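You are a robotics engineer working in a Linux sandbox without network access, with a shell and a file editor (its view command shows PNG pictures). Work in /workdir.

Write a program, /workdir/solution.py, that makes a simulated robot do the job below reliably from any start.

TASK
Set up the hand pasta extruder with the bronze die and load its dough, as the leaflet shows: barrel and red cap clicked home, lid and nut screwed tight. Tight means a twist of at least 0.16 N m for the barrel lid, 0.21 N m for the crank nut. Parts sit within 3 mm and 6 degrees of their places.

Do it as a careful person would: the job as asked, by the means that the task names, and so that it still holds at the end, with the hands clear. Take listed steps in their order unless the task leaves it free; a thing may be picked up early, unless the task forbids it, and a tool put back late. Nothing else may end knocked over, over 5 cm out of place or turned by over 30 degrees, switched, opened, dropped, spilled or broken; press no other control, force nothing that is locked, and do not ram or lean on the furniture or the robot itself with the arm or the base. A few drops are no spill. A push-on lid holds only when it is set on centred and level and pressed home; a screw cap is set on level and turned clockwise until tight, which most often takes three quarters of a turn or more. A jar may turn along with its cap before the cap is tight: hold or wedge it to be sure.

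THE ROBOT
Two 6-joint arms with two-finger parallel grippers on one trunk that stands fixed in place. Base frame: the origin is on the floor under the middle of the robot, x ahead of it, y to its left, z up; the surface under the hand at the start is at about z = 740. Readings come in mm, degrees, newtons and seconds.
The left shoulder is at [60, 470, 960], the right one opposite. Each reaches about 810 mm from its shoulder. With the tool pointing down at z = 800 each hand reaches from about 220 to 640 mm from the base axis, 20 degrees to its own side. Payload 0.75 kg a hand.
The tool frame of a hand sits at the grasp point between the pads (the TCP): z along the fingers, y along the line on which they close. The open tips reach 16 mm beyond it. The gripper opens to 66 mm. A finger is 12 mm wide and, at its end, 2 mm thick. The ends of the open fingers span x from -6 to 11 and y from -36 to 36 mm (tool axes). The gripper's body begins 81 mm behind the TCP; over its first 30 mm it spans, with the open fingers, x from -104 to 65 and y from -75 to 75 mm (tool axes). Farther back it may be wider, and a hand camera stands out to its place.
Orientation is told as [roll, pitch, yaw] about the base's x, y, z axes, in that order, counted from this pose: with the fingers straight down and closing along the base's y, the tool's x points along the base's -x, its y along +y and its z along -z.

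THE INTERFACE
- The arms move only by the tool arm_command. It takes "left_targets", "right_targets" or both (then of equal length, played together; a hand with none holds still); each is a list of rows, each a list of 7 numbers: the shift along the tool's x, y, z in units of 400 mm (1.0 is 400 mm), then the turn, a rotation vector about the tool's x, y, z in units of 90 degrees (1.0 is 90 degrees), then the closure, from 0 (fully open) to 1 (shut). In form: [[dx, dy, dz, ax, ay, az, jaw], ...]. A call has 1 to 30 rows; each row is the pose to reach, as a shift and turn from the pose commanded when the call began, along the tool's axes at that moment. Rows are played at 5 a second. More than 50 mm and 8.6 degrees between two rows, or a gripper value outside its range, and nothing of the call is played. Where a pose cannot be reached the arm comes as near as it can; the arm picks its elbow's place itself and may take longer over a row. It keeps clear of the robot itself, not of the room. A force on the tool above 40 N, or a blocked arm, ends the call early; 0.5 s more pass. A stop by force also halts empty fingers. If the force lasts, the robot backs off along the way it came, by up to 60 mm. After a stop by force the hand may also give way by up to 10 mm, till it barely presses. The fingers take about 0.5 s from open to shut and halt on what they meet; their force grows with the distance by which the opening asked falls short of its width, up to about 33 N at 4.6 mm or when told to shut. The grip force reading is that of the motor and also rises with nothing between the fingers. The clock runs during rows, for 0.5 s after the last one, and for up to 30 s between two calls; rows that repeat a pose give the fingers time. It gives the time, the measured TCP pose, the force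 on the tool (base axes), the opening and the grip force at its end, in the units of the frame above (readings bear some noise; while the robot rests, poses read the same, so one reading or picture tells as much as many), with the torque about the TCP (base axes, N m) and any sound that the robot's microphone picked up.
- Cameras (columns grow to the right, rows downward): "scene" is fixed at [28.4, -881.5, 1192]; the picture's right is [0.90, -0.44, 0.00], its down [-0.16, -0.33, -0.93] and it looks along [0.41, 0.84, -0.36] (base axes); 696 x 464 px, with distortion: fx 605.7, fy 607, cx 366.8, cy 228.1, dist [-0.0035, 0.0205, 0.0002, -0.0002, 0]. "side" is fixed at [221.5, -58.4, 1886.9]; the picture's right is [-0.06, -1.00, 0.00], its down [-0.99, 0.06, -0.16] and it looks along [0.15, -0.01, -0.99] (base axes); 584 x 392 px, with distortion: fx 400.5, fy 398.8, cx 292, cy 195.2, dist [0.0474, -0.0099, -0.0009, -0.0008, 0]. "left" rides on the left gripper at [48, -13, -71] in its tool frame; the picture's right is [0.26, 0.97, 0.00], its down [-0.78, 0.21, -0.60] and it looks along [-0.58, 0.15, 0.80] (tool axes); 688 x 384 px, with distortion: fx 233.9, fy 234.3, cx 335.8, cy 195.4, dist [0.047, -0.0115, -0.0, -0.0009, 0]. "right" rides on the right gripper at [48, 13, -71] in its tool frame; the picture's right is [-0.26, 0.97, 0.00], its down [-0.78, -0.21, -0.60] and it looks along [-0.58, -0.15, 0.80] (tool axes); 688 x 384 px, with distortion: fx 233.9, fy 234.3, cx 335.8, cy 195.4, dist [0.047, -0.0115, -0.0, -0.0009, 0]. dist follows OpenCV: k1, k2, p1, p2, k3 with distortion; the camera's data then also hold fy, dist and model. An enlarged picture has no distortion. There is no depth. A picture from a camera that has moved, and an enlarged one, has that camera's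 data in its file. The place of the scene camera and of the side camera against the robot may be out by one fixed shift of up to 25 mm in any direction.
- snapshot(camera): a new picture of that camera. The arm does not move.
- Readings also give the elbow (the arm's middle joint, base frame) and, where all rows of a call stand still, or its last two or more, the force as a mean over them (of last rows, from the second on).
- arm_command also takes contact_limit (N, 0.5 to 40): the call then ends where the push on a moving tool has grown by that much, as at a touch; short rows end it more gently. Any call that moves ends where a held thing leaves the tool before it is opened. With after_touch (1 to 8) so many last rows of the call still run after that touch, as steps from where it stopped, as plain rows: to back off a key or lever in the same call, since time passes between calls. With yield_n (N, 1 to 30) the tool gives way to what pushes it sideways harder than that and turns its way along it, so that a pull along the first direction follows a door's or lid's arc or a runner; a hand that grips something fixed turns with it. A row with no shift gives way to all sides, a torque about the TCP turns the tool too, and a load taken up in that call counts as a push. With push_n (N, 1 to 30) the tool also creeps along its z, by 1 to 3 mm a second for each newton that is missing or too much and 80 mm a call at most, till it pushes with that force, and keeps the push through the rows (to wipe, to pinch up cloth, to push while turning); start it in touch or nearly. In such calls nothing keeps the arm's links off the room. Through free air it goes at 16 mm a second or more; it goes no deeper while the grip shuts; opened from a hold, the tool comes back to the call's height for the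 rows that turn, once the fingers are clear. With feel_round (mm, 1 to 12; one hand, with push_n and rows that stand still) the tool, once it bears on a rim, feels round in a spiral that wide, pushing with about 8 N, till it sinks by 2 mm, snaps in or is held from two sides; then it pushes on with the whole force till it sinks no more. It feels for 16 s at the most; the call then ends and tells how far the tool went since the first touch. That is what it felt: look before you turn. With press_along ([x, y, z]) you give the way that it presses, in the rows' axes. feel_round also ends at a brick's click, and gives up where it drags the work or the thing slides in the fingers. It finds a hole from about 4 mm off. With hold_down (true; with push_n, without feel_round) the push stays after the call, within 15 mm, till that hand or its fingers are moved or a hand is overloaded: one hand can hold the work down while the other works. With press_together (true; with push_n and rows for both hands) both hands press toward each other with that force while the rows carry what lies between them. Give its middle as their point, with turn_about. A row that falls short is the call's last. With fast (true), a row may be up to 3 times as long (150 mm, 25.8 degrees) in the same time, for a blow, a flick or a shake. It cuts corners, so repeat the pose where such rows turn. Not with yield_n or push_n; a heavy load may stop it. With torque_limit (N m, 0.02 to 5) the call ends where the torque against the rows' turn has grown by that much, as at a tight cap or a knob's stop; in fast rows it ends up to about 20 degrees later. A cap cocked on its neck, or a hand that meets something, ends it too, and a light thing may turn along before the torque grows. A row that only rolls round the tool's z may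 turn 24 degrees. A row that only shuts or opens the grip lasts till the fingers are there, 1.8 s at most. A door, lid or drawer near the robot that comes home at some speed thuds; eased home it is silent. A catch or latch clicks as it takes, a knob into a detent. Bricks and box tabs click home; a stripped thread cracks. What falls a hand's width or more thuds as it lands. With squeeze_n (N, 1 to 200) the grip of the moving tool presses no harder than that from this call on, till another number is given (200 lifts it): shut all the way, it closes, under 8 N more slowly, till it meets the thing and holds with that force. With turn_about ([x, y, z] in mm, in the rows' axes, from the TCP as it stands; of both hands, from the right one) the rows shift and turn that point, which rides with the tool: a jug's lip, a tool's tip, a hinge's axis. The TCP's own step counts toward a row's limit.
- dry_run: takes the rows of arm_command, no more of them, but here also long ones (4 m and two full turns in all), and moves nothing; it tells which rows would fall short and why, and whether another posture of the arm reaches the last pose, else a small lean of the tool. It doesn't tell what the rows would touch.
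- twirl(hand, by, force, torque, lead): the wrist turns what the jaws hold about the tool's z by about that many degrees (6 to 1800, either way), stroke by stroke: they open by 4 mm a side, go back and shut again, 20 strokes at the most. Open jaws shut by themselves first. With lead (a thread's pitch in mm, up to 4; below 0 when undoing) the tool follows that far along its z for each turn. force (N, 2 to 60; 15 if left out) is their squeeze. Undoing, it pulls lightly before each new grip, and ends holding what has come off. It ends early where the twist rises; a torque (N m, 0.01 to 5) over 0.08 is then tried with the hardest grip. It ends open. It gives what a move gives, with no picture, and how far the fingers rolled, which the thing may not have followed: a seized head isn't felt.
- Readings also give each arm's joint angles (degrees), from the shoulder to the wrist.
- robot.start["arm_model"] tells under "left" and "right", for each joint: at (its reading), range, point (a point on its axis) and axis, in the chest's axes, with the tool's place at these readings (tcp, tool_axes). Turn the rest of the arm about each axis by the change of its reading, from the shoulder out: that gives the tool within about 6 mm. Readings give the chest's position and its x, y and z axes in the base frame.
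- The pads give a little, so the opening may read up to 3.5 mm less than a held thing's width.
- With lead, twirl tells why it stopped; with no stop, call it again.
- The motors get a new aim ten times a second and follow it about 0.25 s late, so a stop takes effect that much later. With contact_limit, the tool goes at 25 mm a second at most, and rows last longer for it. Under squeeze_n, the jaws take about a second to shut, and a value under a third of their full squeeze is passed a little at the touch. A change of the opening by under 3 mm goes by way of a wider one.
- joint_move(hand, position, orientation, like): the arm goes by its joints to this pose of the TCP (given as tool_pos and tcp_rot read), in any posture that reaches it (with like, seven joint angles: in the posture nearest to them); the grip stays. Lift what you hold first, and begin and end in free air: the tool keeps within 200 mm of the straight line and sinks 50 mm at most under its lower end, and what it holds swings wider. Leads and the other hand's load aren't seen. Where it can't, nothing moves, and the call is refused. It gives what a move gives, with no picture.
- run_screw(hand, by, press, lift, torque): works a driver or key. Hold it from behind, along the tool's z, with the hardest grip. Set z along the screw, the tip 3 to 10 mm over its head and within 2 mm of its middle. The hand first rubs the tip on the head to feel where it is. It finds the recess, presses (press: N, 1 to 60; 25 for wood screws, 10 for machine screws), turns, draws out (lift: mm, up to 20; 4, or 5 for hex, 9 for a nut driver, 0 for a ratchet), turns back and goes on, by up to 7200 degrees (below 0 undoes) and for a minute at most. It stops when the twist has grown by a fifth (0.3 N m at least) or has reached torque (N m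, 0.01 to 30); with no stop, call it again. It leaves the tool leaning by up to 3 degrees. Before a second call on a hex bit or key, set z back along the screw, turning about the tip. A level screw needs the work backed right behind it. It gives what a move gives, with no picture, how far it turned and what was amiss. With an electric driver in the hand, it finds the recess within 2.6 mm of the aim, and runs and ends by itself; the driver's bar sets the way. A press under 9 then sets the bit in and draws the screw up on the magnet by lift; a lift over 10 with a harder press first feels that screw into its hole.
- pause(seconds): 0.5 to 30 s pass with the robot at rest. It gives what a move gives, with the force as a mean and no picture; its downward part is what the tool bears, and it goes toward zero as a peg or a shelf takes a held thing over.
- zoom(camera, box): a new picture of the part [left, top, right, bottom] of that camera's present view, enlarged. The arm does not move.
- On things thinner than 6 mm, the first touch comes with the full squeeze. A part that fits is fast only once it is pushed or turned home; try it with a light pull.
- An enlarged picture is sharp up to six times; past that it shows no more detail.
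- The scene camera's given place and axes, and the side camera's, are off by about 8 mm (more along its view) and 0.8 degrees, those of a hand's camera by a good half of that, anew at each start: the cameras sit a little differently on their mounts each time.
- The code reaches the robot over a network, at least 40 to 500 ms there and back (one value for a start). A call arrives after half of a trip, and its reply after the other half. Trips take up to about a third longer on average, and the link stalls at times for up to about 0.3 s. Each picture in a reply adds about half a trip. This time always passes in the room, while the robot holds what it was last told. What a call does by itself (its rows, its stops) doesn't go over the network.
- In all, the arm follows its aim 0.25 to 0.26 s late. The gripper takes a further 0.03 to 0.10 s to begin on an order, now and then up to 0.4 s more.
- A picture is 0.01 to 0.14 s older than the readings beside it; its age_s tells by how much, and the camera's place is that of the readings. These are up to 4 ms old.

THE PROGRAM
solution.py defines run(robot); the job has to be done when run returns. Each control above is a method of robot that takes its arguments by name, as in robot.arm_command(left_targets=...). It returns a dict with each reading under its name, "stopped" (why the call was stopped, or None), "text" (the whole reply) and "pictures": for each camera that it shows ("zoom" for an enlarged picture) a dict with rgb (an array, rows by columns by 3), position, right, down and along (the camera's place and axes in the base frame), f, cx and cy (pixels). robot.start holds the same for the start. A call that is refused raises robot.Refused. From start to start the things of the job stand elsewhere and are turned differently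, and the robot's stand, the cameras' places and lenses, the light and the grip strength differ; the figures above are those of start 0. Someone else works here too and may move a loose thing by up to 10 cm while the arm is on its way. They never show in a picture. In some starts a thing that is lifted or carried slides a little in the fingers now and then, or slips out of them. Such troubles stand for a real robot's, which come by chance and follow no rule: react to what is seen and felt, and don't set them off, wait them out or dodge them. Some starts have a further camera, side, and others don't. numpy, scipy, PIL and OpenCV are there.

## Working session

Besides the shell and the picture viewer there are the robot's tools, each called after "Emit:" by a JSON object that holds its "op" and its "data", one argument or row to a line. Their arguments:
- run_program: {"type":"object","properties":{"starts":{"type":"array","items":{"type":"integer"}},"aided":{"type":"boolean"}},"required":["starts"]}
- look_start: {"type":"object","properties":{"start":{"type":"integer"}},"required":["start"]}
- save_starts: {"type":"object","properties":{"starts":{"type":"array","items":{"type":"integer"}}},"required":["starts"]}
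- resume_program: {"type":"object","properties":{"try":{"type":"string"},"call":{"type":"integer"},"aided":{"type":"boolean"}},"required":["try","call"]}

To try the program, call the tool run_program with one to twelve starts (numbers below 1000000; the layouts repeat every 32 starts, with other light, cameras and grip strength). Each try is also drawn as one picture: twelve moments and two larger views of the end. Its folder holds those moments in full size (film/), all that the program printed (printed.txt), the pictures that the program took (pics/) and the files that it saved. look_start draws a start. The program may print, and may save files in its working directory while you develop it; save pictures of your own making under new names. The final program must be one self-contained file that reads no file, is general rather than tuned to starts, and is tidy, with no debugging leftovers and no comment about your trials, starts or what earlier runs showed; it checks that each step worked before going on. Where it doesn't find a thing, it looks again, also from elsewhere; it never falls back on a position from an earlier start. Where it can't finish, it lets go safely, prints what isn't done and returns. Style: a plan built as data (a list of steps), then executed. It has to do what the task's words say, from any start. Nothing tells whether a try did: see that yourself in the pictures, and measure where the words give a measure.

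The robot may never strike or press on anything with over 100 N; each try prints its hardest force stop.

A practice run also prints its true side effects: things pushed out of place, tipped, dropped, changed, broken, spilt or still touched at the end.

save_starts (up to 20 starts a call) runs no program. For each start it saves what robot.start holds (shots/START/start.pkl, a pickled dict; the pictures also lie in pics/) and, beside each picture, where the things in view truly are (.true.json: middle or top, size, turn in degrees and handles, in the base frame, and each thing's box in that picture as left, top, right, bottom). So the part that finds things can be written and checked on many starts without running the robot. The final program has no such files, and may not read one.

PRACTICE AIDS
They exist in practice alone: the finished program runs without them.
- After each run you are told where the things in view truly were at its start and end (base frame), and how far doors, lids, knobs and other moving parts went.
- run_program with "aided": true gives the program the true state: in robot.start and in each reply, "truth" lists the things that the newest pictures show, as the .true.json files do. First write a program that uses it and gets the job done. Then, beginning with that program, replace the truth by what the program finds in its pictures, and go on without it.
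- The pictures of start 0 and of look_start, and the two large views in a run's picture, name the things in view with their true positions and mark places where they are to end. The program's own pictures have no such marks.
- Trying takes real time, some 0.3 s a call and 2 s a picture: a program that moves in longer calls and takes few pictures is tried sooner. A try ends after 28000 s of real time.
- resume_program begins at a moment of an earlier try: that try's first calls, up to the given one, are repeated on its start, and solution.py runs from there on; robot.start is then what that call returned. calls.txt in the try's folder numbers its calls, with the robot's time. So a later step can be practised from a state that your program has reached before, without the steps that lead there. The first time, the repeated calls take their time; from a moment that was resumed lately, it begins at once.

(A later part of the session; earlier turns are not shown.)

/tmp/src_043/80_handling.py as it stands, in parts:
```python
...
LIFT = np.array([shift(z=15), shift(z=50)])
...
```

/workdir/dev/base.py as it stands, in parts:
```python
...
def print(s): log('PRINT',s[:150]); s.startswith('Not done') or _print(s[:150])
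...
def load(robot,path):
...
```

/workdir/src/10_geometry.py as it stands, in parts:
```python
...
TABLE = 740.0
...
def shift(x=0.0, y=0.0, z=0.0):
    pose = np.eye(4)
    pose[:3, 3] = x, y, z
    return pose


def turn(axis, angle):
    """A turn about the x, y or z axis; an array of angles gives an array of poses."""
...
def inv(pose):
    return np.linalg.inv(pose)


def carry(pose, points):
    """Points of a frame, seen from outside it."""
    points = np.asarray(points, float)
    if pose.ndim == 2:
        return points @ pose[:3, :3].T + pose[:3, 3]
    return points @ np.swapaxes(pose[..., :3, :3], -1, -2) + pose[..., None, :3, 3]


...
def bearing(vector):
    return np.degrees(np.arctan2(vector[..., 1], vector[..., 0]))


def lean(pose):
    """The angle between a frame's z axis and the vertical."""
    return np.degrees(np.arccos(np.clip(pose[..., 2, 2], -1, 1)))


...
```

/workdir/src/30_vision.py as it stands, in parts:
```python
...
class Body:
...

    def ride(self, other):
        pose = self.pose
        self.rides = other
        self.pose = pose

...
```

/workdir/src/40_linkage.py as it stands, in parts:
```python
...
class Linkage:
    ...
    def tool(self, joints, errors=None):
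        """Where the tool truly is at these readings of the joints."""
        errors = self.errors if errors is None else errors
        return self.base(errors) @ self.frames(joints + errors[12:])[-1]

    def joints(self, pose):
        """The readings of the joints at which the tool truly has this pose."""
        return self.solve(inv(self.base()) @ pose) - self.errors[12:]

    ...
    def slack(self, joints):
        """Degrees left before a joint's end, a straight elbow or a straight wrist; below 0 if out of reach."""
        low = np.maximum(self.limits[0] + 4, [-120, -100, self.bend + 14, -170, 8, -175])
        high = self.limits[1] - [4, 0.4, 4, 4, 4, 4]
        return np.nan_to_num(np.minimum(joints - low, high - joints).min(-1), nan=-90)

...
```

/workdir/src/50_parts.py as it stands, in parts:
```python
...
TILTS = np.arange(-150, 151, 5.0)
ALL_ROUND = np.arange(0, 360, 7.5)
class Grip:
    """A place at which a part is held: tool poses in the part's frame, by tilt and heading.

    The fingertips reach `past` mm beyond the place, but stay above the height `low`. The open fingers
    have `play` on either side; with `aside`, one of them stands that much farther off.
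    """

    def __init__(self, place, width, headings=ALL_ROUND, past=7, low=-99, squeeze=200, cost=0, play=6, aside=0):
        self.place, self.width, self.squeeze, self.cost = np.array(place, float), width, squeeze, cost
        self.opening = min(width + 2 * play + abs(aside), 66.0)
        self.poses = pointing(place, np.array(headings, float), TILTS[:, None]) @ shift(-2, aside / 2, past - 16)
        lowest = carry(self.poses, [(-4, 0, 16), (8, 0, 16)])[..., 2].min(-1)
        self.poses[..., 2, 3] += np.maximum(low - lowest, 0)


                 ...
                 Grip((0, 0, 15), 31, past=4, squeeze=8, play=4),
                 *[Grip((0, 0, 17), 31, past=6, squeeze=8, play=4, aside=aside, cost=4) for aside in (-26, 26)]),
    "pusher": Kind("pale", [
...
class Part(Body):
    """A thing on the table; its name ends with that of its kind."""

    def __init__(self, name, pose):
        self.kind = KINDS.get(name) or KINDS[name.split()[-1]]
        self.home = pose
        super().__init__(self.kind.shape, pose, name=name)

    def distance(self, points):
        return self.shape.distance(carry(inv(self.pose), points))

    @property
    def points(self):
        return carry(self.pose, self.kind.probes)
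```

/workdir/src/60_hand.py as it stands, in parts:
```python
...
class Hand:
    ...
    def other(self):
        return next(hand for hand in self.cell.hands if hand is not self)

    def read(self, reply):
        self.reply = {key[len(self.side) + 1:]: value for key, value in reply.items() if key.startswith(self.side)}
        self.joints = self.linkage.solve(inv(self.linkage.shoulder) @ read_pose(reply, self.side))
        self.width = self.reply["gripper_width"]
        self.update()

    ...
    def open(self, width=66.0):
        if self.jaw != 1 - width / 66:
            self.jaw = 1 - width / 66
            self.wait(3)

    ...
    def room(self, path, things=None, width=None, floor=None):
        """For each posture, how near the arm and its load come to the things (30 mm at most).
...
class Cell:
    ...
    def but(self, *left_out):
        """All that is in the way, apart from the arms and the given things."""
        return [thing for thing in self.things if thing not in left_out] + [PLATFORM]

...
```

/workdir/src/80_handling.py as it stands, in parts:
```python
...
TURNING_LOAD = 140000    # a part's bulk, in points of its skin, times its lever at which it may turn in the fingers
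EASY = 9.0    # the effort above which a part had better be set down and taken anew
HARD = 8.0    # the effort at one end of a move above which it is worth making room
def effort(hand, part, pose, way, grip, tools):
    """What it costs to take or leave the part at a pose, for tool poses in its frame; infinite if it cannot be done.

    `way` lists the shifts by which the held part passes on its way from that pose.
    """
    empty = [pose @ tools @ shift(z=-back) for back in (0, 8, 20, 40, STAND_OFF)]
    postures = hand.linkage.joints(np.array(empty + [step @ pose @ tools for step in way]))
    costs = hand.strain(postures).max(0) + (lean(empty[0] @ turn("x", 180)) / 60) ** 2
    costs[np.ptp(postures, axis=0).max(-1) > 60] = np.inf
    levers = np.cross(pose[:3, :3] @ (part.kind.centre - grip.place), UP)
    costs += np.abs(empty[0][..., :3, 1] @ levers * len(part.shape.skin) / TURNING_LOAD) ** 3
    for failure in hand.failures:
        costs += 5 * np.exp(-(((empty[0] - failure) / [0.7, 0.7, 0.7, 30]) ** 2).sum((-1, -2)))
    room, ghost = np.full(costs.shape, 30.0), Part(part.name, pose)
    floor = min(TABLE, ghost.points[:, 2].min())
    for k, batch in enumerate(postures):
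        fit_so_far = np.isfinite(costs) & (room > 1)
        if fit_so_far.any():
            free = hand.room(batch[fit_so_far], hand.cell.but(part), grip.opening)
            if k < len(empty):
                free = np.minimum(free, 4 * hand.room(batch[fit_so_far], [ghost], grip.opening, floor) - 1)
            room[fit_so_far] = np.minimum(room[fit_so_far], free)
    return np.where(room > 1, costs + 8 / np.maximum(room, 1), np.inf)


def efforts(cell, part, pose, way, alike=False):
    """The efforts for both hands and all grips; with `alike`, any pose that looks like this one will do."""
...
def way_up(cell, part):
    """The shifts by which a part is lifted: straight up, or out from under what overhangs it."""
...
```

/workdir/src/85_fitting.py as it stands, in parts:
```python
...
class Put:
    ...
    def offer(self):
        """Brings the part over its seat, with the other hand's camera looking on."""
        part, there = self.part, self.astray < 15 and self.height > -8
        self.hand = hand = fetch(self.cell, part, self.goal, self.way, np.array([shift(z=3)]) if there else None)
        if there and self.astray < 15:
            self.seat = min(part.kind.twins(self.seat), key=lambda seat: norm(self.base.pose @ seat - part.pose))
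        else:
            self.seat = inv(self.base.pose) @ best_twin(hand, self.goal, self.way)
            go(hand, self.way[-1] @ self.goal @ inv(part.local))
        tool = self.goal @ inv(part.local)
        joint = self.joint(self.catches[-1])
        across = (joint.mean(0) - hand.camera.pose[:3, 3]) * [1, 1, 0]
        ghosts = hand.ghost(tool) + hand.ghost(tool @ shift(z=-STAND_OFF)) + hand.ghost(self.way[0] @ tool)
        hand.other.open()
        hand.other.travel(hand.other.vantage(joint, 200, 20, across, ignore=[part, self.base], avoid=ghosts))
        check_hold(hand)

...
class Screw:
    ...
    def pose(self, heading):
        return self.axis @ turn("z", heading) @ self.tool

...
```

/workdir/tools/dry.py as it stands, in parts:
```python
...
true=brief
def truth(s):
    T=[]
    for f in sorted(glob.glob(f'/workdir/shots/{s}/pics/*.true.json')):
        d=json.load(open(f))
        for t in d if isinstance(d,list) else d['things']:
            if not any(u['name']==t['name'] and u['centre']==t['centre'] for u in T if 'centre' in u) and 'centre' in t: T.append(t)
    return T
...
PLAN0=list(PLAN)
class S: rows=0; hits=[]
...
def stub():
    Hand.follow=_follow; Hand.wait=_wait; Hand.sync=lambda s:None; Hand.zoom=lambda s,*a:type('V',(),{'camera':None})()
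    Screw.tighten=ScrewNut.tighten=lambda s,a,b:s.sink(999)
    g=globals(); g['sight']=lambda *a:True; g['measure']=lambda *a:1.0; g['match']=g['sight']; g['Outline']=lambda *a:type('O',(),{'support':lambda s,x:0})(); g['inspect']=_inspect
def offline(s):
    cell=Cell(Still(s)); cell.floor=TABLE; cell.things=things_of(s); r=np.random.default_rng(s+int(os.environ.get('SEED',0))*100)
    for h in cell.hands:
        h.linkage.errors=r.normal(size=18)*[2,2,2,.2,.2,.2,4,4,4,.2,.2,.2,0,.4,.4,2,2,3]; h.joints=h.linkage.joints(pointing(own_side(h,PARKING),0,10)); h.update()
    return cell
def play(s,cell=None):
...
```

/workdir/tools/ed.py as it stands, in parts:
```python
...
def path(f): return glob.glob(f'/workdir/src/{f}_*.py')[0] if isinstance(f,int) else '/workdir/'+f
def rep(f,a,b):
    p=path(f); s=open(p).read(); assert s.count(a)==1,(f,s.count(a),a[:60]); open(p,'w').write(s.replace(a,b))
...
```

```bash
cd /workdir && cat dev/base.py dev/full.py tools/dry.py tools/dryall tools/ed.py tools/lg tools/st tools/build.py
```

```text
# development harness: log, checkpoints, overlays
import pickle, time, os, sys, traceback, re
cv2.setNumThreads(1)
np.set_printoptions(suppress=True, linewidth=220, precision=1)
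class Dev: robot=None; n=0; pic=0
_print=print
def print(s): log('PRINT',s[:150]); s.startswith('Not done') or _print(s[:150])
def log(*a):
    r=Dev.robot
    with open('log.txt','a') as f: _print(f'{r.count:4d} {r.clock:6.1f} {time.process_time():5.1f}',*[f'{x:.2f}' if isinstance(x,float) else x for x in a],file=f)
class Proxy:
    def __init__(s,robot): s._r=robot; s.start=robot.start; s.Refused=robot.Refused; s.count=0; s.clock=0.; s.truth={}; s.note(robot.start); Dev.robot=s
    def note(s,r):
        for t in r.get('truth') or []:
            n=t['name']
            if n=='firm dough ball':
                b=[k for k in(n,n+'2') if k in s.truth]; d=[norm(np.subtract(s.truth[k]['centre'],t['centre'])) for k in b]
                n=n if not b else n+'2' if len(b)==1 and d[0]>10 else b[int(np.argmin(d))]
            s.truth[n]=t
    def __getattr__(s,name):
        def f(**kw):
            s.count+=1; r=getattr(s._r,name)(**kw); s.clock=r.get('clock',s.clock); s.note(r); s.last=r
            x=[l for l in r['text'].splitlines() if not re.match(r'(left_|right_|chest|clock|truth)',l) and l.strip()]
            k=re.sub(r'[-\d.]+','',' '.join(x))
            if name not in('zoom','snapshot') and (r.get('stopped') or k not in TEXTS or re.search('sound|hear|click|thud|crack',k)): TEXTS.add(k); log('TEXT',name,' | '.join(x)[:400])
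            return r
        return f
TEXTS=set()
TN={'small floured pan':'pan','swing wire arm':'wire arm','bronze rigatoni die':'die','hopper funnel':'funnel','feed auger':'auger','extruder crank':'crank','firm dough ball':'ball','firm dough ball2':'ball','loop pusher':'pusher','post cap':'cap','extruder barrel':'barrel','barrel lid':'lid','crank nut':'nut','steel spaghetti die':'steel die','extruder stand':'stand','dough board':'board','drying block':'block'}
def true(name):
    t=[t for k,t in Dev.robot.truth.items() if TN.get(k)==name]
    return ' '.join(f"TRUE{x['centre']} yaw {x['yaw']} tilt {x['tilt']} z {x['foot_top_z']}" for x in t)
def truepose(t):
    n=TN[t['name']]; s=KINDS[n].shape; R=turn('z',t['yaw']+(90 if n=='stand' else 0))
    if n=='crank' and t['tilt']>45: R=R@turn('x',90)
    T=shift(*t['centre'])@R@shift(*-s.middle)
    T[2,3]=max(740,t['foot_top_z'][0])+(11 if n=='crank' else 0)
    return T
def overlay(view,bodies,k=1,most=900):
    im=cv2.resize(np.ascontiguousarray(view.rgb[:,:,::-1]),None,fx=k,fy=k,interpolation=cv2.INTER_CUBIC)
    for i,b in enumerate(bodies):
        o=Outline(view,b,most)
        if len(o.rows)<1: continue
        o.project()
        for p in (o.pixels+.5)*k-.5: cv2.circle(im,tuple(int(x) for x in np.round(p*16)),14,[(0,255,0),(255,0,255),(0,255,255),(255,255,0),(0,0,255)][i%5],-1,cv2.LINE_AA,4)
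    return im
def show(tag,views,bodies):
    Dev.pic+=1; os.makedirs('o',exist_ok=True)
    cv2.imwrite(f'o/{Dev.robot.count:04d}_{tag.replace(" ","")}.jpg',np.hstack([overlay(v,bodies)[:382,:688] for v in views]),[1,88])
    record('views',(tag,Dev.robot.count,[{**viewdata(v),'rgb':cv2.imencode('.jpg',v.rgb,[1,97,cv2.IMWRITE_JPEG_SAMPLING_FACTOR,cv2.IMWRITE_JPEG_SAMPLING_FACTOR_444])[1]} for v in views],[freeze(b) for b in bodies],[freeze(b) for b in views[0].screens if isinstance(b,Part)]))
def record(name,x):
    with open(name+'.pkl','ab') as f: pickle.dump(x,f)
def freeze(b): return dict(name=b.name,kind=[k for k,v in KINDS.items() if v is b.kind][0],pose=b.pose,rides=b.rides and b.rides.name,extra={k:v for k,v in vars(b).items() if k not in('name','kind','shape','local','rides','grip')})
def save(cell,tag):
    os.makedirs('ck',exist_ok=True)
    st=dict(start={**cell.robot.start,'pictures':{h:{**cell.robot.start['pictures'][h],'rgb':np.zeros((384,688,0))} for h in('left','right')}},count=cell.robot.count,truth=cell.robot.truth,things=[freeze(b) for b in cell.things],cell={k:v for k,v in vars(cell).items() if k not in('robot','things','hands','missing','views')},
      hands=[({k:getattr(h,k) for k in('aim','jaw','trim','trim_doubt','joints','width')},vars(h.linkage),h.held and (h.held.name,h.held.kind.grips.index(h.grip))) for h in cell.hands])
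    pickle.dump(st,open(f'ck/{cell.robot.count}.pkl','wb')); log('CHECKPOINT',tag)
def load(robot,path):
    st=pickle.load(open(path,'rb')); now=robot.start; robot.start=st['start']; robot.count=st['count']; robot.truth={**st['truth'],**robot.truth}
    cell=Cell(robot); vars(cell).update(st['cell'])
    for t in st['things']: p=Part({'ball':'first ball','ball2':'second ball'}.get(t['name'],t['name']),t['pose']); vars(p).update(t['extra']); cell.things.append(p)
    for h,(a,l,held) in zip(cell.hands,st['hands']):
        vars(h).update(a); vars(h.linkage).update(l); h.update()
        if held: h.held=cell[held[0]]; h.grip=h.held.kind.grips[held[1]]; h.held.ride(h.tool)
        if now and 'left_tool_pos' in now: h.read(now)
    for t in st['things']:
        if t['rides'] and cell[t['rides']]: cell[t['name']].ride(cell[t['rides']])
    return cell
def from_truth(cell):
    T=cell.robot.truth; C=cell['stand'].pose@inv(truepose(T['extruder stand'])); cell.floor=TABLE
    for k,t in T.items():
        if k in TN and k!='extruder stand': n=TN[k]; cell.things.append(Part(n if n!='ball' else 'second ball' if cell['first ball'] else 'first ball',C@truepose(t)))
    cell.things.append(Part('leaflet',cell['stand'].pose@shift(225)))
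    cell.things.append(Part('wall',cell['stand'].pose@shift(0,690)))
def viewdata(v): return dict(rgb=v.rgb,f=v.f,cx=v.centre[0],cy=v.centre[1],pose=v.camera.pose,robot=[([PALM,FOREARM,UPPER_ARM,*FINGERS].index(b.shape),b.pose) for b in v.screens if not isinstance(b,Part)])
job=run
def mishap(cell,t):
    cell.robot.zoom(camera='scene',box=[0,0,696,464]); tb=traceback.extract_tb(t.__traceback__)
    log('TROUBLE',t,'@','>'.join(f.name for f in tb[1:]),*[f'{h.side} w{h.width} '+(true(h.held.name.replace('first ','').replace('second ','')) if h.held else '') for h in cell.hands if h.grip])
def run(robot):
    robot=Proxy(robot)
    try: experiment(robot)
    except Exception: log(traceback.format_exc()); print(traceback.format_exc().splitlines()[-1])
    log('END')
def brief(*names):
    T={TN.get(k):t for k,t in Dev.robot.truth.items()}
    return ' '.join(f"{n}{[int(x) for x in T[n]['centre']]} y{T[n]['yaw']:.0f} t{T[n]['tilt']}" for n in names if n in T)
def experiment(robot): job(robot)
# kinematic stub: python3 tools/dry.py [-v] layouts...
exec(open('/workdir/tools/lib.py').read())
import traceback,re
np.set_printoptions(precision=1)
VERB='-v' in sys.argv; LOG=[]
def log(*a):
    s=' '.join(f'{x:.1f}' if isinstance(x,float) else str(x) for x in a); LOG.append(s)
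    if VERB and not any(k in s for k in('close in','peck','  down','VERIFY','stroke','set down','press')): print(s)
def brief(*a): return ''
true=brief
def truth(s):
    T=[]
    for f in sorted(glob.glob(f'/workdir/shots/{s}/pics/*.true.json')):
        d=json.load(open(f))
        for t in d if isinstance(d,list) else d['things']:
            if not any(u['name']==t['name'] and u['centre']==t['centre'] for u in T if 'centre' in u) and 'centre' in t: T.append(t)
    return T
def truepose(t):
    n=TN[t['name']]; sh=KINDS[n].shape; R=turn('z',t['yaw']+(90 if n=='stand' else 0))
    if n=='barrel' and t['tilt']>80: R=R@turn('y',6)
    if n in('crank','barrel') and t['tilt']>45: R=R@turn('x',t['tilt'])
    P=shift(*t['centre'])@R@shift(*-sh.middle)
    if n!='barrel' or t['tilt']<45: P[2,3]=max(740,t['foot_top_z'][0])+(11 if n=='crank' else 0)
    return P
def things_of(s):
    out=[]
    for t in truth(s):
        if t['name'] in TN:
            n=TN[t['name']]; out.append(Part(n if n!='ball' else 'second ball' if any(p.name=='first ball' for p in out) else 'first ball',truepose(t)))
    get={p.name:p for p in out}
    if 'stand' not in get: get['stand']=Part('stand',shift(165,115)@shift(*get['steel die'].pose[:3,3])); out.append(get['stand'])
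    x,y,a={1:(325,5,2),10:(260,-76,5),11:(272,122,-2),12:(337,27,0),13:(308,-91,1),18:(306,68,-6),4:(307,-31,-6),6:(299,-38,-1),7:(316,-33,-2)}.get(s,(315,0,0))
    return out+[Part('leaflet',get['stand'].pose@shift(x,y)@turn('z',a)@shift(-96.5)),Part('wall',get['stand'].pose@shift(0,690))]
PLAN0=list(PLAN)
class S: rows=0; hits=[]
def _follow(self,path,wrench=None,**o):
    path=np.array(path); assert np.isfinite(path).all(); S.rows+=len(path)+6
    for t in self.cell.but(self.held)+self.other.bodies:
        r=self.room(path[::2],[t],self.width,TABLE).min()
        if r<-1.5 and sys._getframe(3).f_code.co_name!='lead': S.hits.append(f'{self.side}/{t.name or "platform"} {r:.0f} in {sys._getframe(3).f_code.co_name}'); log('HIT',S.hits[-1])
    self.joints=path[-1]; self.update(); return np.zeros(6)
def _wait(self,rows,**o):
    self.width=66*(1-self.jaw); S.rows+=rows+3; self.update()
def grasp(hand,part): hand.jaw=1; hand.width=hand.grip.width-1; hand.update(); S.rows+=8
_insp=inspect
def _inspect(cell):
    P={n:cell[n].local for n in('crank','wire arm')}; _insp(cell); S.n+=1
    for n in P: cell[n].local=P[n]
    cell['barrel'].local=shift(z=77)@turn('x',S.n==1 and 1.5 or 0)@turn('z',-90)
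    if S.n==2: cell['wire arm'].local=cell['wire arm'].local@turn('z',8)
def stub():
    Hand.follow=_follow; Hand.wait=_wait; Hand.sync=lambda s:None; Hand.zoom=lambda s,*a:type('V',(),{'camera':None})()
    Screw.tighten=ScrewNut.tighten=lambda s,a,b:s.sink(999)
    g=globals(); g['sight']=lambda *a:True; g['measure']=lambda *a:1.0; g['match']=g['sight']; g['Outline']=lambda *a:type('O',(),{'support':lambda s,x:0})(); g['inspect']=_inspect
def offline(s):
    cell=Cell(Still(s)); cell.floor=TABLE; cell.things=things_of(s); r=np.random.default_rng(s+int(os.environ.get('SEED',0))*100)
    for h in cell.hands:
        h.linkage.errors=r.normal(size=18)*[2,2,2,.2,.2,.2,4,4,4,.2,.2,.2,0,.4,.4,2,2,3]; h.joints=h.linkage.joints(pointing(own_side(h,PARKING),0,10)); h.update()
    return cell
def play(s,cell=None):
    cell=cell or offline(s); S.rows=S.n=0; t0=time.process_time(); out=[]
    PLAN[:]=__import__("copy").deepcopy(PLAN0)
    for text,step in PLAN:
        if step in (survey,get_bearings): continue
        LOG.clear(); S.hits=[]; cell.heard='snap'; log('STEP',text); t1=time.process_time(); tag=(getattr(step,'names',0) or [text.replace(' ','_')])[0].replace(' ','')
        if hasattr(step,'names') and not cell[step.names[0]]: out.append(tag+':unseen'); continue
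        try: step(cell); e=''
        except Trouble as x:
            e=' FAIL '+str(x)
            if VERB: print(traceback.format_exc()[-700:])
            if '-x' in sys.argv: return cell
            for h in cell.hands:
                if h.held: h.held.ride(None)
                h.held=None; h.joints=h.linkage.joints(pointing(own_side(h,PARKING),0,10)); h.update()
            if hasattr(step,'names'): step.part.ride(step.base); step.part.local=getattr(step,'rest',step.seat)
            elif hasattr(step,'sink'): step.sink(9999)
        n=sum(l.startswith('take') for l in LOG); dt=time.process_time()-t1
        c=[float(re.search(r' (inf|[\d.]+)',l)[1]) for l in LOG if l.startswith('fetch')]; e+=''.join(' piv'+l.split()[1] for l in LOG if 'pivot' in l); n+=tag.startswith('bring')*(n>0)
        if e or n>1 or S.hits or dt>12 or c and c[-1]>9: out.append(f"{tag}:"+(f'{n}x' if n>1 else '')+(f' c{c[-1]:.0f}' if c and c[-1]>9 else '')+(f' {dt:.0f}s' if dt>12 else '')+e+(' HIT '+','.join(sorted(set(S.hits))[:2]) if S.hits else ''))
    print(f"L{s} ring{cell['stand'].pose[:2,3].round().astype(int)} {S.rows/5:.0f}s cpu{time.process_time()-t0:.0f} |",' | '.join(out),flush=True)
    return cell
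if __name__=='__main__':
    stub()
    for a in sys.argv[1:]:
        if a.isdigit(): cell=play(int(a))
#!/bin/bash
export OMP_NUM_THREADS=1 OPENBLAS_NUM_THREADS=1; cd /workdir
printf '%s\n' "$@" | xargs -P2 -n1 python3 tools/dry.py 2>&1 | sed 's/there is no way to grip/NOGRIP/g; s/bring_out[a-z_]*/OUT/' | sort -V
import re,glob
def path(f): return glob.glob(f'/workdir/src/{f}_*.py')[0] if isinstance(f,int) else '/workdir/'+f
def rep(f,a,b):
    p=path(f); s=open(p).read(); assert s.count(a)==1,(f,s.count(a),a[:60]); open(p,'w').write(s.replace(a,b))
def redef(f,name,new):
    """replace a def/class (any indentation) by new text"""
    p=path(f); L=open(p).read().split('\n'); I=[i for i,l in enumerate(L) if re.match(rf'\s*(def|class) {name}\b',l)]; assert len(I)==1,(name,I)
    i=I[0]; ind=len(L[i])-len(L[i].lstrip()); j=i+1
    while j<len(L) and (not L[j].strip() or len(L[j])-len(L[j].lstrip())>ind): j+=1
    if new.strip():
        while not L[j-1].strip(): j-=1
    open(p,'w').write('\n'.join(L[:i]+(new.strip('\n').split('\n') if new.strip() else [])+L[j:]))
#!/bin/bash
# lg RUN[_start] : compact log
r=${1/_/_start}; [[ $r == *start* ]] || r="$r*"; cat /workdir/runs/$r/log.txt | sed 's/TRUE//g; s/\.0\([],\ ]\)/\1/g; s/  */ /g; s/\[ /[/g; s/-0\. /0 /g; s/\. / /g' | grep -v "joints allow a turn about the tool's z of: [^|]*$" | sed -E '/STEP|CHECK|END|TEXT|TROUBLE/!s/^ [0-9]+ [0-9.]+ [0-9.]+ //' | grep -v '^ *[~^]*$'
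#!/bin/bash
# st RUN_start PATTERN [PATTERN2]: log from the step matching PATTERN up to its checkpoint (or that of PATTERN2)
/workdir/tools/lg $1 | sed -n "/STEP.*$2/,/CHECKPOINT.*${3:-$2}/p" | grep -v CHECKPOINT | cut -c1-${W:-190}
import glob,sys
parts=[open(f).read().rstrip('\n') for f in sorted(glob.glob('/workdir/src/[0-9][0-9]_*.py'))]
extra=[open(f).read() if f.endswith('.py') else f for f in sys.argv[1:]]
s='\n\n\n'.join(parts+extra)+'\n'
if not extra: s=''.join(l for l in s.splitlines(True) if not l.rstrip().endswith('#dev'))
compile(s,'solution.py','exec'); open('/workdir/solution.py','w').write(s); print(len(s.splitlines()),'lines')
```

```bash
cd /workdir && python3 - <<'E'
exec(open('tools/ed.py').read())
rep(50,'''    def distance(self, points):
        return self.shape.distance(carry(inv(self.pose), points))

    @property
    def points''','''    @property
    def points''')
rep(30,'''    def ride(self, other):''','''    def distance(self, points):
        return self.shape.distance(carry(inv(self.pose), points))

    def ride(self, other):''')
E
time tools/dryall 1 4 6 8 13 16 18 2 | uniq | tail -30 | cut -c1-600
```

```text
L1 ring[471   0] 1126s cpu56 | cap:2x | barrel: cinf pivright/pan pivright/wire pivright/die pivright/funnel pivright/pusher pivright/cap pivright/steel pivright/stand pivright/block pivright/leaflet pivright/wall pivright/first pivright/nut pivright/crank pivright/lid pivright/second pivright/auger pivright/platform pivright/left pivright/left pivright/left pivright/left pivright/left piv90.0 HIT right/auger -5 in pivot,right/block -5 in pivot | stand_the_barrel_upright: HIT right/lid -2 in straighten | secondball: cinf 14s FAIL NOGRIP the second ball
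L2 ring[471 100] 1204s cpu36 | stand_the_barrel_upright: HIT right/lid -2 in straighten
L4 ring[521   0] 1331s cpu41 | pan:2x | barrel: cinf pivright/pan pivright/wire pivright/auger pivright/crank pivright/first pivright/second pivright/nut pivright/steel pivright/board pivright/stand pivright/leaflet pivright/wall pivright/die pivright/pusher pivright/lid pivright/cap pivright/funnel pivright/platform pivright/left pivright/left pivright/left pivright/left pivright/left piv60.0 HIT right/auger -4 in pivot,right/board -4 in pivot | stand_the_barrel_upright: HIT right/lid -2 in straighten | firstball:2x | pusher:2x
L6 ring[471   0] 1160s cpu43 | barrel: cinf 16s pivright/pan pivright/wire pivright/die pivright/funnel pivright/auger pivright/crank pivright/first pivright/second pivright/pusher pivright/cap pivright/lid pivright/nut pivright/steel pivright/stand pivright/board pivright/leaflet pivright/wall pivright/platform pivright/left pivright/left pivright/left pivright/left pivright/left piv-85.0 HIT right/auger -5 in pivot,right/board -5 in pivot | stand_the_barrel_upright: HIT right/lid -2 in straighten
L8 ring[571 -50] 1394s cpu46 | pan:3x | funnel:2x | auger:2x | stand_the_barrel_upright: HIT right/lid -2 in straighten | firstball:2x | pusher:2x
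L13 ring[471  50] 1195s cpu72 | pan:2x | barrel: cinf 38s FAIL NOGRIP the barrel | stand_the_barrel_upright: HIT right/lid -2 in straighten
L16 ring[571  50] 1492s cpu44 | pan:2x | die:2x | barrel: cinf pivright/pan pivright/wire pivright/die pivright/crank pivright/pusher pivright/nut pivright/steel pivright/stand pivright/leaflet pivright/wall pivright/lid pivright/second pivright/first pivright/cap pivright/auger pivright/funnel pivright/platform pivright/left pivright/left pivright/left pivright/left pivright/left piv-85.0 HIT right/auger -4 in pivot,right/cap -4 in pivot | auger:2x | lid:2x | nut:2x | stand_the_barrel_upright: HIT right/lid -2 in straighten
L18 ring[521 -50] 1276s cpu58 | barrel: cinf pivright/pan pivright/wire pivright/die pivright/funnel pivright/auger pivright/crank pivright/first pivright/second pivright/pusher pivright/cap pivright/lid pivright/nut pivright/steel pivright/stand pivright/board pivright/leaflet pivright/wall pivright/platform pivright/left pivright/left pivright/left pivright/left pivright/left piv85.0 HIT right/auger -5 in pivot,right/board -5 in pivot | funnel:2x | stand_the_barrel_upright: HIT right/lid -2 in straighten | firstball:2x | secondball:2x | pusher:2x
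real	3m27.713s
user	6m31.732s
sys	0m9.489s
```

```bash
cd /workdir && export OMP_NUM_THREADS=1 OPENBLAS_NUM_THREADS=1 && python3 - <<'E'
exec(open('tools/ed.py').read())
rep('tools/dry.py',"for l in LOG if 'pivot' in l)","for l in LOG if l.startswith('  pivot'))")
rep('tools/dry.py',"""    for t in self.cell.but(self.held)+self.other.bodies:
        r=self.room(path[::2],[t],self.width,TABLE).min()
""","""    for t in self.cell.but(self.held)+self.other.bodies:
        r=self.room(path[::2],[t],self.width,TABLE*(t.name=='wall')).min()
""")
E
cat > /tmp/t1.py <<'E'
import sys; sys.argv=['x']
exec(open('/workdir/tools/dry.py').read().split("if __name__")[0])
stub()
_p=pivot
def pivot(hand,pose,angle):
    _s=globals()['swing']
    def sw(hand,axis,tool,end,pace):
        print('before',hand.tool.pose[:3,3],'tilt',180-lean(hand.tool.pose),'x-axis z',hand.tool.pose[2,0],hand.joints, hand.room([hand.joints],[hand.cell['wall']],60,TABLE))
        _s(hand,axis,tool,end,pace)
        print('after',hand.tool.pose[:3,3],'tilt',180-lean(hand.tool.pose),'x-axis z',hand.tool.pose[2,0],hand.joints, hand.room([hand.joints],[hand.cell['wall']],60,TABLE))
    globals()['swing']=sw
    print('angle',angle,'grip',hand.grip.place,'local tilt',180-lean(hand.held.local))
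    _p(hand,pose,angle); globals()['swing']=_s
PLAN0[:]=[s for s in PLAN0 if getattr(s[1],'names',[0])[0] in('pan','wire arm','barrel')]
for s in (4,6): play(s)
E
python3 /tmp/t1.py 2>&1 | cut -c1-300
```

```text
angle 60.0 grip [  0.   0. 130.] local tilt 25.00000000000003
before [333.6  -7.4 872.6] tilt 25.0 x-axis z 0.42261826174069944 [ 68.1  47.6  54.7 -26.1  85.2 -73.9] [30.]
after [338.5 -11.1 874.1] tilt 35.0 x-axis z -0.5735764363510463 [  46.6   44.4   64.    33.7   78.3 -108.3] [30.]
L4 ring[521   0] 171s cpu11 | pan:2x | barrel: cinf piv60.0 HIT right/wall -4 in sw
angle -85.0 grip [ 0.  0. 88.] local tilt 60.000000000000014
before [ 540.8 -435.1  831.2] tilt 60.000000000000014 x-axis z -0.8660254037844389 [ -16.4   48.1   79.    57.2   81.5 -128.5] [30.]
after [ 540.8 -425.2  831.5] tilt 24.99999999999997 x-axis z 0.4226182617406991 [ 14.7  38.4  79.6 -25.3  68.  -63.1] [30.]
L6 ring[471   0] 136s cpu21 | barrel: cinf 20s piv-85.0 HIT right/wall -5 in sw
```

```bash
cd /workdir && export OMP_NUM_THREADS=1 OPENBLAS_NUM_THREADS=1 && python3 - <<'E'
exec(open('tools/ed.py').read())
rep('tools/dry.py',"self.width=66*(1-self.jaw); S.rows","self.width=self.width if self.held and self.jaw==1 else 66*(1-self.jaw); S.rows")
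rep(85,"ignore=[part, self.base], avoid=ghosts","ignore=[part], avoid=ghosts")
E
cat tools/top.py | head -20; rm -f view/a.png; python3 tools/top.py 1 13
```

```text
# top views of layouts: python3 tools/top.py layouts...
import sys; A=[int(a) for a in sys.argv[1:] if a.isdigit()]; sys.argv=sys.argv[:1]
__name__='x'; exec(open('/workdir/tools/dry.py').read())
def top(things,tag,k=.55):
    im=np.full((int(760*k),int(1200*k),3),255,np.uint8); P=lambda p:np.int32(np.c_[600-p[:,1],950-p[:,0]]*k)
    for x in range(200,951,100): cv2.line(im,(0,int((950-x)*k)),(999,int((950-x)*k)),(230,230,230)); cv2.putText(im,str(x),(0,int((950-x)*k)),0,.35,(0,0,0))
    for y in range(-500,501,100): cv2.line(im,(int((600-y)*k),0),(int((600-y)*k),999),(230,230,230) if y else (150,150,150))
    for t in things:
        if t.name=='wall': continue
        for s in t.shape.solids: cv2.polylines(im,[cv2.convexHull(P(carry(t.pose,s.skin)))],True,(200,100,0),1,cv2.LINE_AA)
    for t in things: cv2.putText(im,t.name.replace('first ball','b1').replace('second ball','b2'),tuple(int(v) for v in P(t.middle[None])[0]),0,.38,(0,0,200),1,cv2.LINE_AA)
    cv2.putText(im,tag,(30,20),0,.7,(0,0,0),2); return im
if A:
    ims=[top(things_of(s),f'L{s}') for s in A]; ims+=[ims[0]*0]*(len(ims)%2)
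    cv2.imwrite('/workdir/view/a.png',np.vstack([np.hstack(ims[i:i+2]) for i in range(0,len(ims),2)]))
```

View /workdir/view/a.png

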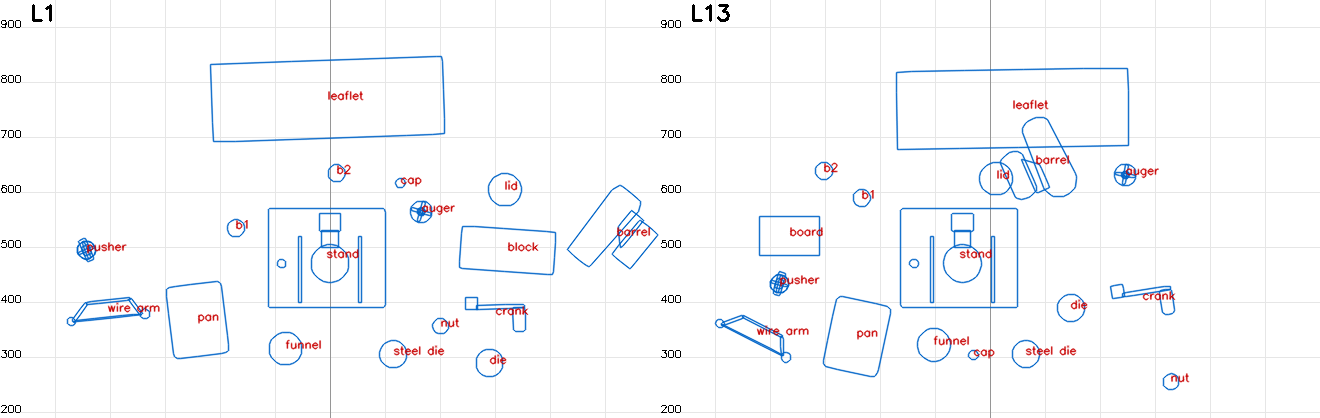

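```bash
cd /workdir && export OMP_NUM_THREADS=1 OPENBLAS_NUM_THREADS=1 && cat > /tmp/t2.py <<'E'
import sys; sys.argv=['x']
exec(open('/workdir/tools/dry.py').read().split("if __name__")[0])
stub()
for seed in (0,1,2):
  os.environ['SEED']=str(seed)
  cell=offline(1); b=cell['second ball']; cell.things[:]=[t for t in cell.things if not t.kind.grips or t is b]
  T=efforts(cell,b,b.pose,LIFT)
  print(b.pose[:3,3],[(h.side,round(c.min(),1)) for (h,g),c in T.items()])
  for roll in (-30,-20,-10,0,10,20,30):
    g=b.kind.grips[0]; poses=g.poses@shift(2,0,12)@turn('z',roll)@shift(-2,0,-12)
    print(' roll',roll,[(h.side,round(c.min(),1),TILTS[c.min(1).argmin()]) for h in cell.hands for c in [effort(h,b,b.pose,LIFT,g,poses)]])
E
python3 /tmp/t2.py 2>&1 | sed 's/np.float64//g' | cut -c1-300
```

```text
[635. -12. 740.] [('left', (inf)), ('left', (inf)), ('left', (inf)), ('right', (inf)), ('right', (inf)), ('right', (inf))]
 roll -30 [('left', (inf), (-150.0)), ('right', (inf), (-150.0))]
 roll -20 [('left', (inf), (-150.0)), ('right', (inf), (-150.0))]
 roll -10 [('left', (inf), (-150.0)), ('right', (inf), (-150.0))]
 roll 0 [('left', (inf), (-150.0)), ('right', (inf), (-150.0))]
 roll 10 [('left', (inf), (-150.0)), ('right', (inf), (-150.0))]
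 roll 20 [('left', (inf), (-150.0)), ('right', (inf), (-150.0))]
 roll 30 [('left', (inf), (-150.0)), ('right', (inf), (-150.0))]
[635. -12. 740.] [('left', (inf)), ('left', (inf)), ('left', (inf)), ('right', (inf)), ('right', (inf)), ('right', (inf))]
 roll -30 [('left', (inf), (-150.0)), ('right', (inf), (-150.0))]
 roll -20 [('left', (inf), (-150.0)), ('right', (inf), (-150.0))]
 roll -10 [('left', (inf), (-150.0)), ('right', (inf), (-150.0))]
 roll 0 [('left', (inf), (-150.0)), ('right', (inf), (-150.0))]
 roll 10 [('left', (inf), (-150.0)), ('right', (inf), (-150.0))]
 roll 20 [('left', (inf), (-150.0)), ('right', (inf), (-150.0))]
 roll 30 [('left', (inf), (-150.0)), ('right', (inf), (-150.0))]
[635. -12. 740.] [('left', (inf)), ('left', (inf)), ('left', (inf)), ('right', (inf)), ('right', (inf)), ('right', (inf))]
 roll -30 [('left', (inf), (-150.0)), ('right', (inf), (-150.0))]
 roll -20 [('left', (inf), (-150.0)), ('right', (inf), (-150.0))]
 roll -10 [('left', (inf), (-150.0)), ('right', (inf), (-150.0))]
 roll 0 [('left', (inf), (-150.0)), ('right', (inf), (-150.0))]
 roll 10 [('left', (inf), (-150.0)), ('right', (inf), (-150.0))]
 roll 20 [('left', (inf), (-150.0)), ('right', (inf), (-150.0))]
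 roll 30 [('left', (inf), (-150.0)), ('right', (inf), (-150.0))]
```

```bash
cd /workdir && export OMP_NUM_THREADS=1 OPENBLAS_NUM_THREADS=1 && cat > /tmp/t2.py <<'E'
import sys; sys.argv=['x']
exec(open('/workdir/tools/dry.py').read().split("if __name__")[0])
stub()
cell=offline(1); b=cell['second ball']; cell.things[:]=[t for t in cell.things if not t.kind.grips or t is b]
print(cell.hands[0].linkage.limits, cell.hands[0].linkage.bend, cell.hands[0].linkage.lengths)
for h in cell.hands:
  h.linkage.errors[:]=0
  for g in b.kind.grips:
   for roll in (-25,0,25):
    poses=b.pose@g.poses@shift(2,0,12)@turn('z',roll)@shift(-2,0,-12)
    q=h.linkage.joints(poses); sl=h.linkage.slack(q); ok=sl>-2
    rs=h.room(q[ok],[cell['stand']],g.opening); rl=h.room(q[ok],[cell['leaflet']],g.opening); rf=h.room(q[ok],[b],g.opening,TABLE)
    sc=np.minimum(np.minimum(rs,rl),np.minimum(rf*4,sl[ok]*5)); k=sc.argmax(); i,j=np.argwhere(ok)[k]
    print(h.side,g.opening,roll,'tilt',TILTS[i],'head',ALL_ROUND[j]+bearing(b.pose[:,0]).round(),'slack %.1f stand %.1f leaf %.1f floor %.1f'%(sl[ok][k],rs[k],rl[k],rf[k]),q[i,j])
E
python3 /tmp/t2.py 2>&1 | sed 's/np.float64//g' | cut -c1-300
```

```text
[[-175. -104.    2. -175. -105. -175.]
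 [ 175.   70.  178.  175.  126.  175.]] 11.231171322509624 [305.9 300.  199.7]
left 39 -25 tilt 55.0 head 321.0 slack -1.8 stand -24.2 leaf 30.0 floor 0.9 [-40.2  71.4  42.3   4.9  11.3 -30.5]
left 39 0 tilt 65.0 head 313.5 slack -1.7 stand -22.5 leaf 30.0 floor -6.1 [ -37.8   71.3   49.6 -124.8    9.7  129. ]
left 39 25 tilt 60.0 head 313.5 slack -1.5 stand -15.8 leaf 30.0 floor 0.5 [-38.   71.1  46.4 -69.4   7.9  98.5]
left 65 -25 tilt -55.0 head 141.0 slack -2.0 stand -24.2 leaf 30.0 floor -3.6 [-39.1  71.6  42.5   0.2  10.9 154.7]
left 65 0 tilt 65.0 head 313.5 slack -1.5 stand -26.7 leaf 30.0 floor -5.0 [ -39.1   71.1   49.7 -129.7    8.7  133.1]
left 65 25 tilt 60.0 head 313.5 slack -1.3 stand -18.5 leaf 30.0 floor -3.3 [-39.3  70.9  46.6 -66.5   6.8  94.9]
left 65 -25 tilt 60.0 head 328.5 slack -1.4 stand -27.8 leaf 30.0 floor -3.3 [ -41.3   71.    46.3   70.3    9.  -100. ]
left 65 0 tilt 65.0 head 328.5 slack -1.6 stand -27.0 leaf 30.0 floor -5.0 [ -41.5   71.2   49.4  120.    10.5 -124.7]
left 65 25 tilt -55.0 head 133.5 slack -1.9 stand -18.5 leaf 30.0 floor -3.6 [ -39.2   71.5   42.6  -28.5   12.6 -122.9]
right 39 -25 tilt 55.0 head 51.0 slack 1.2 stand 1.3 leaf 30.0 floor 0.9 [ 34.9  68.4  48.8  56.5  15.8 -89.9]
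right 39 0 tilt 55.0 head 51.0 slack 1.1 stand -3.3 leaf 30.0 floor 4.3 [ 34.8  68.5  48.6  56.3  16.  -64.7]
right 39 25 tilt 55.0 head 51.0 slack 1.1 stand -3.8 leaf 30.0 floor 0.9 [ 34.7  68.5  48.5  56.3  16.  -39.7]
right 65 -25 tilt 50.0 head 43.5 slack 0.3 stand -7.3 leaf 30.0 floor -2.1 [ 36.   69.3  43.7  18.8  18.2 -47.8]
right 65 0 tilt 55.0 head 51.0 slack -0.3 stand -0.4 leaf 28.9 floor 4.3 [ 33.6  69.9  45.4  53.1  17.9 -61.9]
right 65 25 tilt 45.0 head 36.0 slack -1.4 stand -8.7 leaf 30.0 floor -1.3 [37.8 71.  37.5 -2.9 26.6 28.9]
right 65 -25 tilt -50.0 head 223.5 slack 0.6 stand -7.3 leaf 30.0 floor -2.1 [ 35.8  69.   44.9  20.2  17.4 130.7]
right 65 0 tilt -50.0 head 231.0 slack -1.4 stand 1.4 leaf 29.0 floor 3.2 [ 33.8  71.   40.8  34.7  23.4 136.3]
right 65 25 tilt -50.0 head 231.0 slack -1.3 stand -0.0 leaf 30.0 floor -2.1 [ 33.9  70.9  40.9  34.7  23.3 161.4]
```

```bash
cd /workdir && export OMP_NUM_THREADS=1 OPENBLAS_NUM_THREADS=1 && python3 - <<'E'
exec(open('tools/ed.py').read())
rep(80,"fit_so_far = np.isfinite(costs) & (room > 1)","fit_so_far = np.isfinite(costs) & (room > -GRAZE)")
rep(80,"return np.where(room > 1, costs + 8 / np.maximum(room, 1), np.inf)","return np.where(room > -GRAZE, costs + 8 / np.maximum(room, 1) + 6 * np.maximum(1 - room, 0), np.inf)")
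rep(80,"EASY = 9.0 ","GRAZE = 3.0    # how much larger than the hand its model of spheres is\nEASY = 9.0 ")
rep(50,'''    have `play` on either side; with `aside`, one of them stands that much farther off.
''','''    have `play` on either side; with `aside`, one of them stands that much farther off, with `roll`, higher.
''')
rep(50,"cost=0, play=6, aside=0):","cost=0, play=6, aside=0, roll=0):")
rep(50,"TILTS[:, None]) @ shift(-2,","TILTS[:, None], roll) @ shift(-2,")
rep(50,'''aside=aside, cost=4) for aside in (-26, 26)]),''','''aside=aside, cost=4) for aside in (-26, 26)],
                 *[Grip((0, 0, 16), 31, past=5, squeeze=8, play=4, roll=roll, cost=4) for roll in (-24, 24)]),''')
E
cat > /tmp/t2.py <<'E'
import sys; sys.argv=['x']
exec(open('/workdir/tools/dry.py').read().split("if __name")[0])
stub()
for seed in (0,1,2,3):
  os.environ['SEED']=str(seed)
  cell=offline(1); b=cell['second ball']; cell.things[:]=[t for t in cell.things if not t.kind.grips or t is b]
  T=efforts(cell,b,b.pose,LIFT)
  print(b.pose[:3,3],[(h.side,round(c.min(),1)) for (h,g),c in T.items() if h.side=='right'])
print([t for t in truth(13) if 'barrel' in t['name']])
cell=offline(13); b=cell['barrel']; T=efforts(cell,b,b.pose,way_up(cell,b)); print([(h.side,round(c.min(),1)) for (h,g),c in T.items()])
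E
python3 /tmp/t2.py 2>&1 | sed 's/np.float64//g' | cut -c1-700; ls runs | grep start13; python3 - <<'E'
import cv2,numpy as np,glob,json
ims=[]
for c in('scene','side','right'):
    f=glob.glob(f'/workdir/shots/13/pics/*{c}.png')
    if not f: continue
    d=json.load(open(f[0].replace('.png','.true.json'))); d=d if isinstance(d,list) else d['things']
    b=[t for t in d if t['name']=='extruder barrel']
    if not b: continue
    l,t,r,bo=[int(x) for x in b[0]['box']]; im=cv2.imread(f[0]); cx,cy=(l+r)//2,(t+bo)//2
    ims.append(cv2.resize(im[max(cy-60,0):cy+60,max(cx-60,0):cx+60],(460,460),interpolation=cv2.INTER_CUBIC))
cv2.imwrite('/workdir/view/a.png',np.hstack(ims))
E
```

```text
[635. -12. 740.] [('right', (inf)), ('right', (inf)), ('right', (inf)), ('right', (12.8)), ('right', (inf))]
[635. -12. 740.] [('right', (inf)), ('right', (inf)), ('right', (inf)), ('right', (inf)), ('right', (inf))]
[635. -12. 740.] [('right', (inf)), ('right', (inf)), ('right', (inf)), ('right', (inf)), ('right', (inf))]
[635. -12. 740.] [('right', (inf)), ('right', (inf)), ('right', (inf)), ('right', (12.6)), ('right', (inf))]
[{'name': 'extruder barrel', 'centre': [653.0, -83.0, 796.0], 'size': [116.0, 62.0, 150.0], 'yaw': 114.0, 'tilt': 55, 'foot_top_z': [712.0, 879.0], 'box': [45, 234, 108, 282]}, {'name': 'barrel lid', 'centre': [625.0, -11.0, 755.0], 'size': [59.0, 59.0, 30.0], 'yaw': -177.0, 'tilt': 0, 'foot_top_z': [740.0, 770.0]}]
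[('left', (inf)), ('left', (inf)), ('right', (inf)), ('right', (31.2))]
009_start13
041_start13
```

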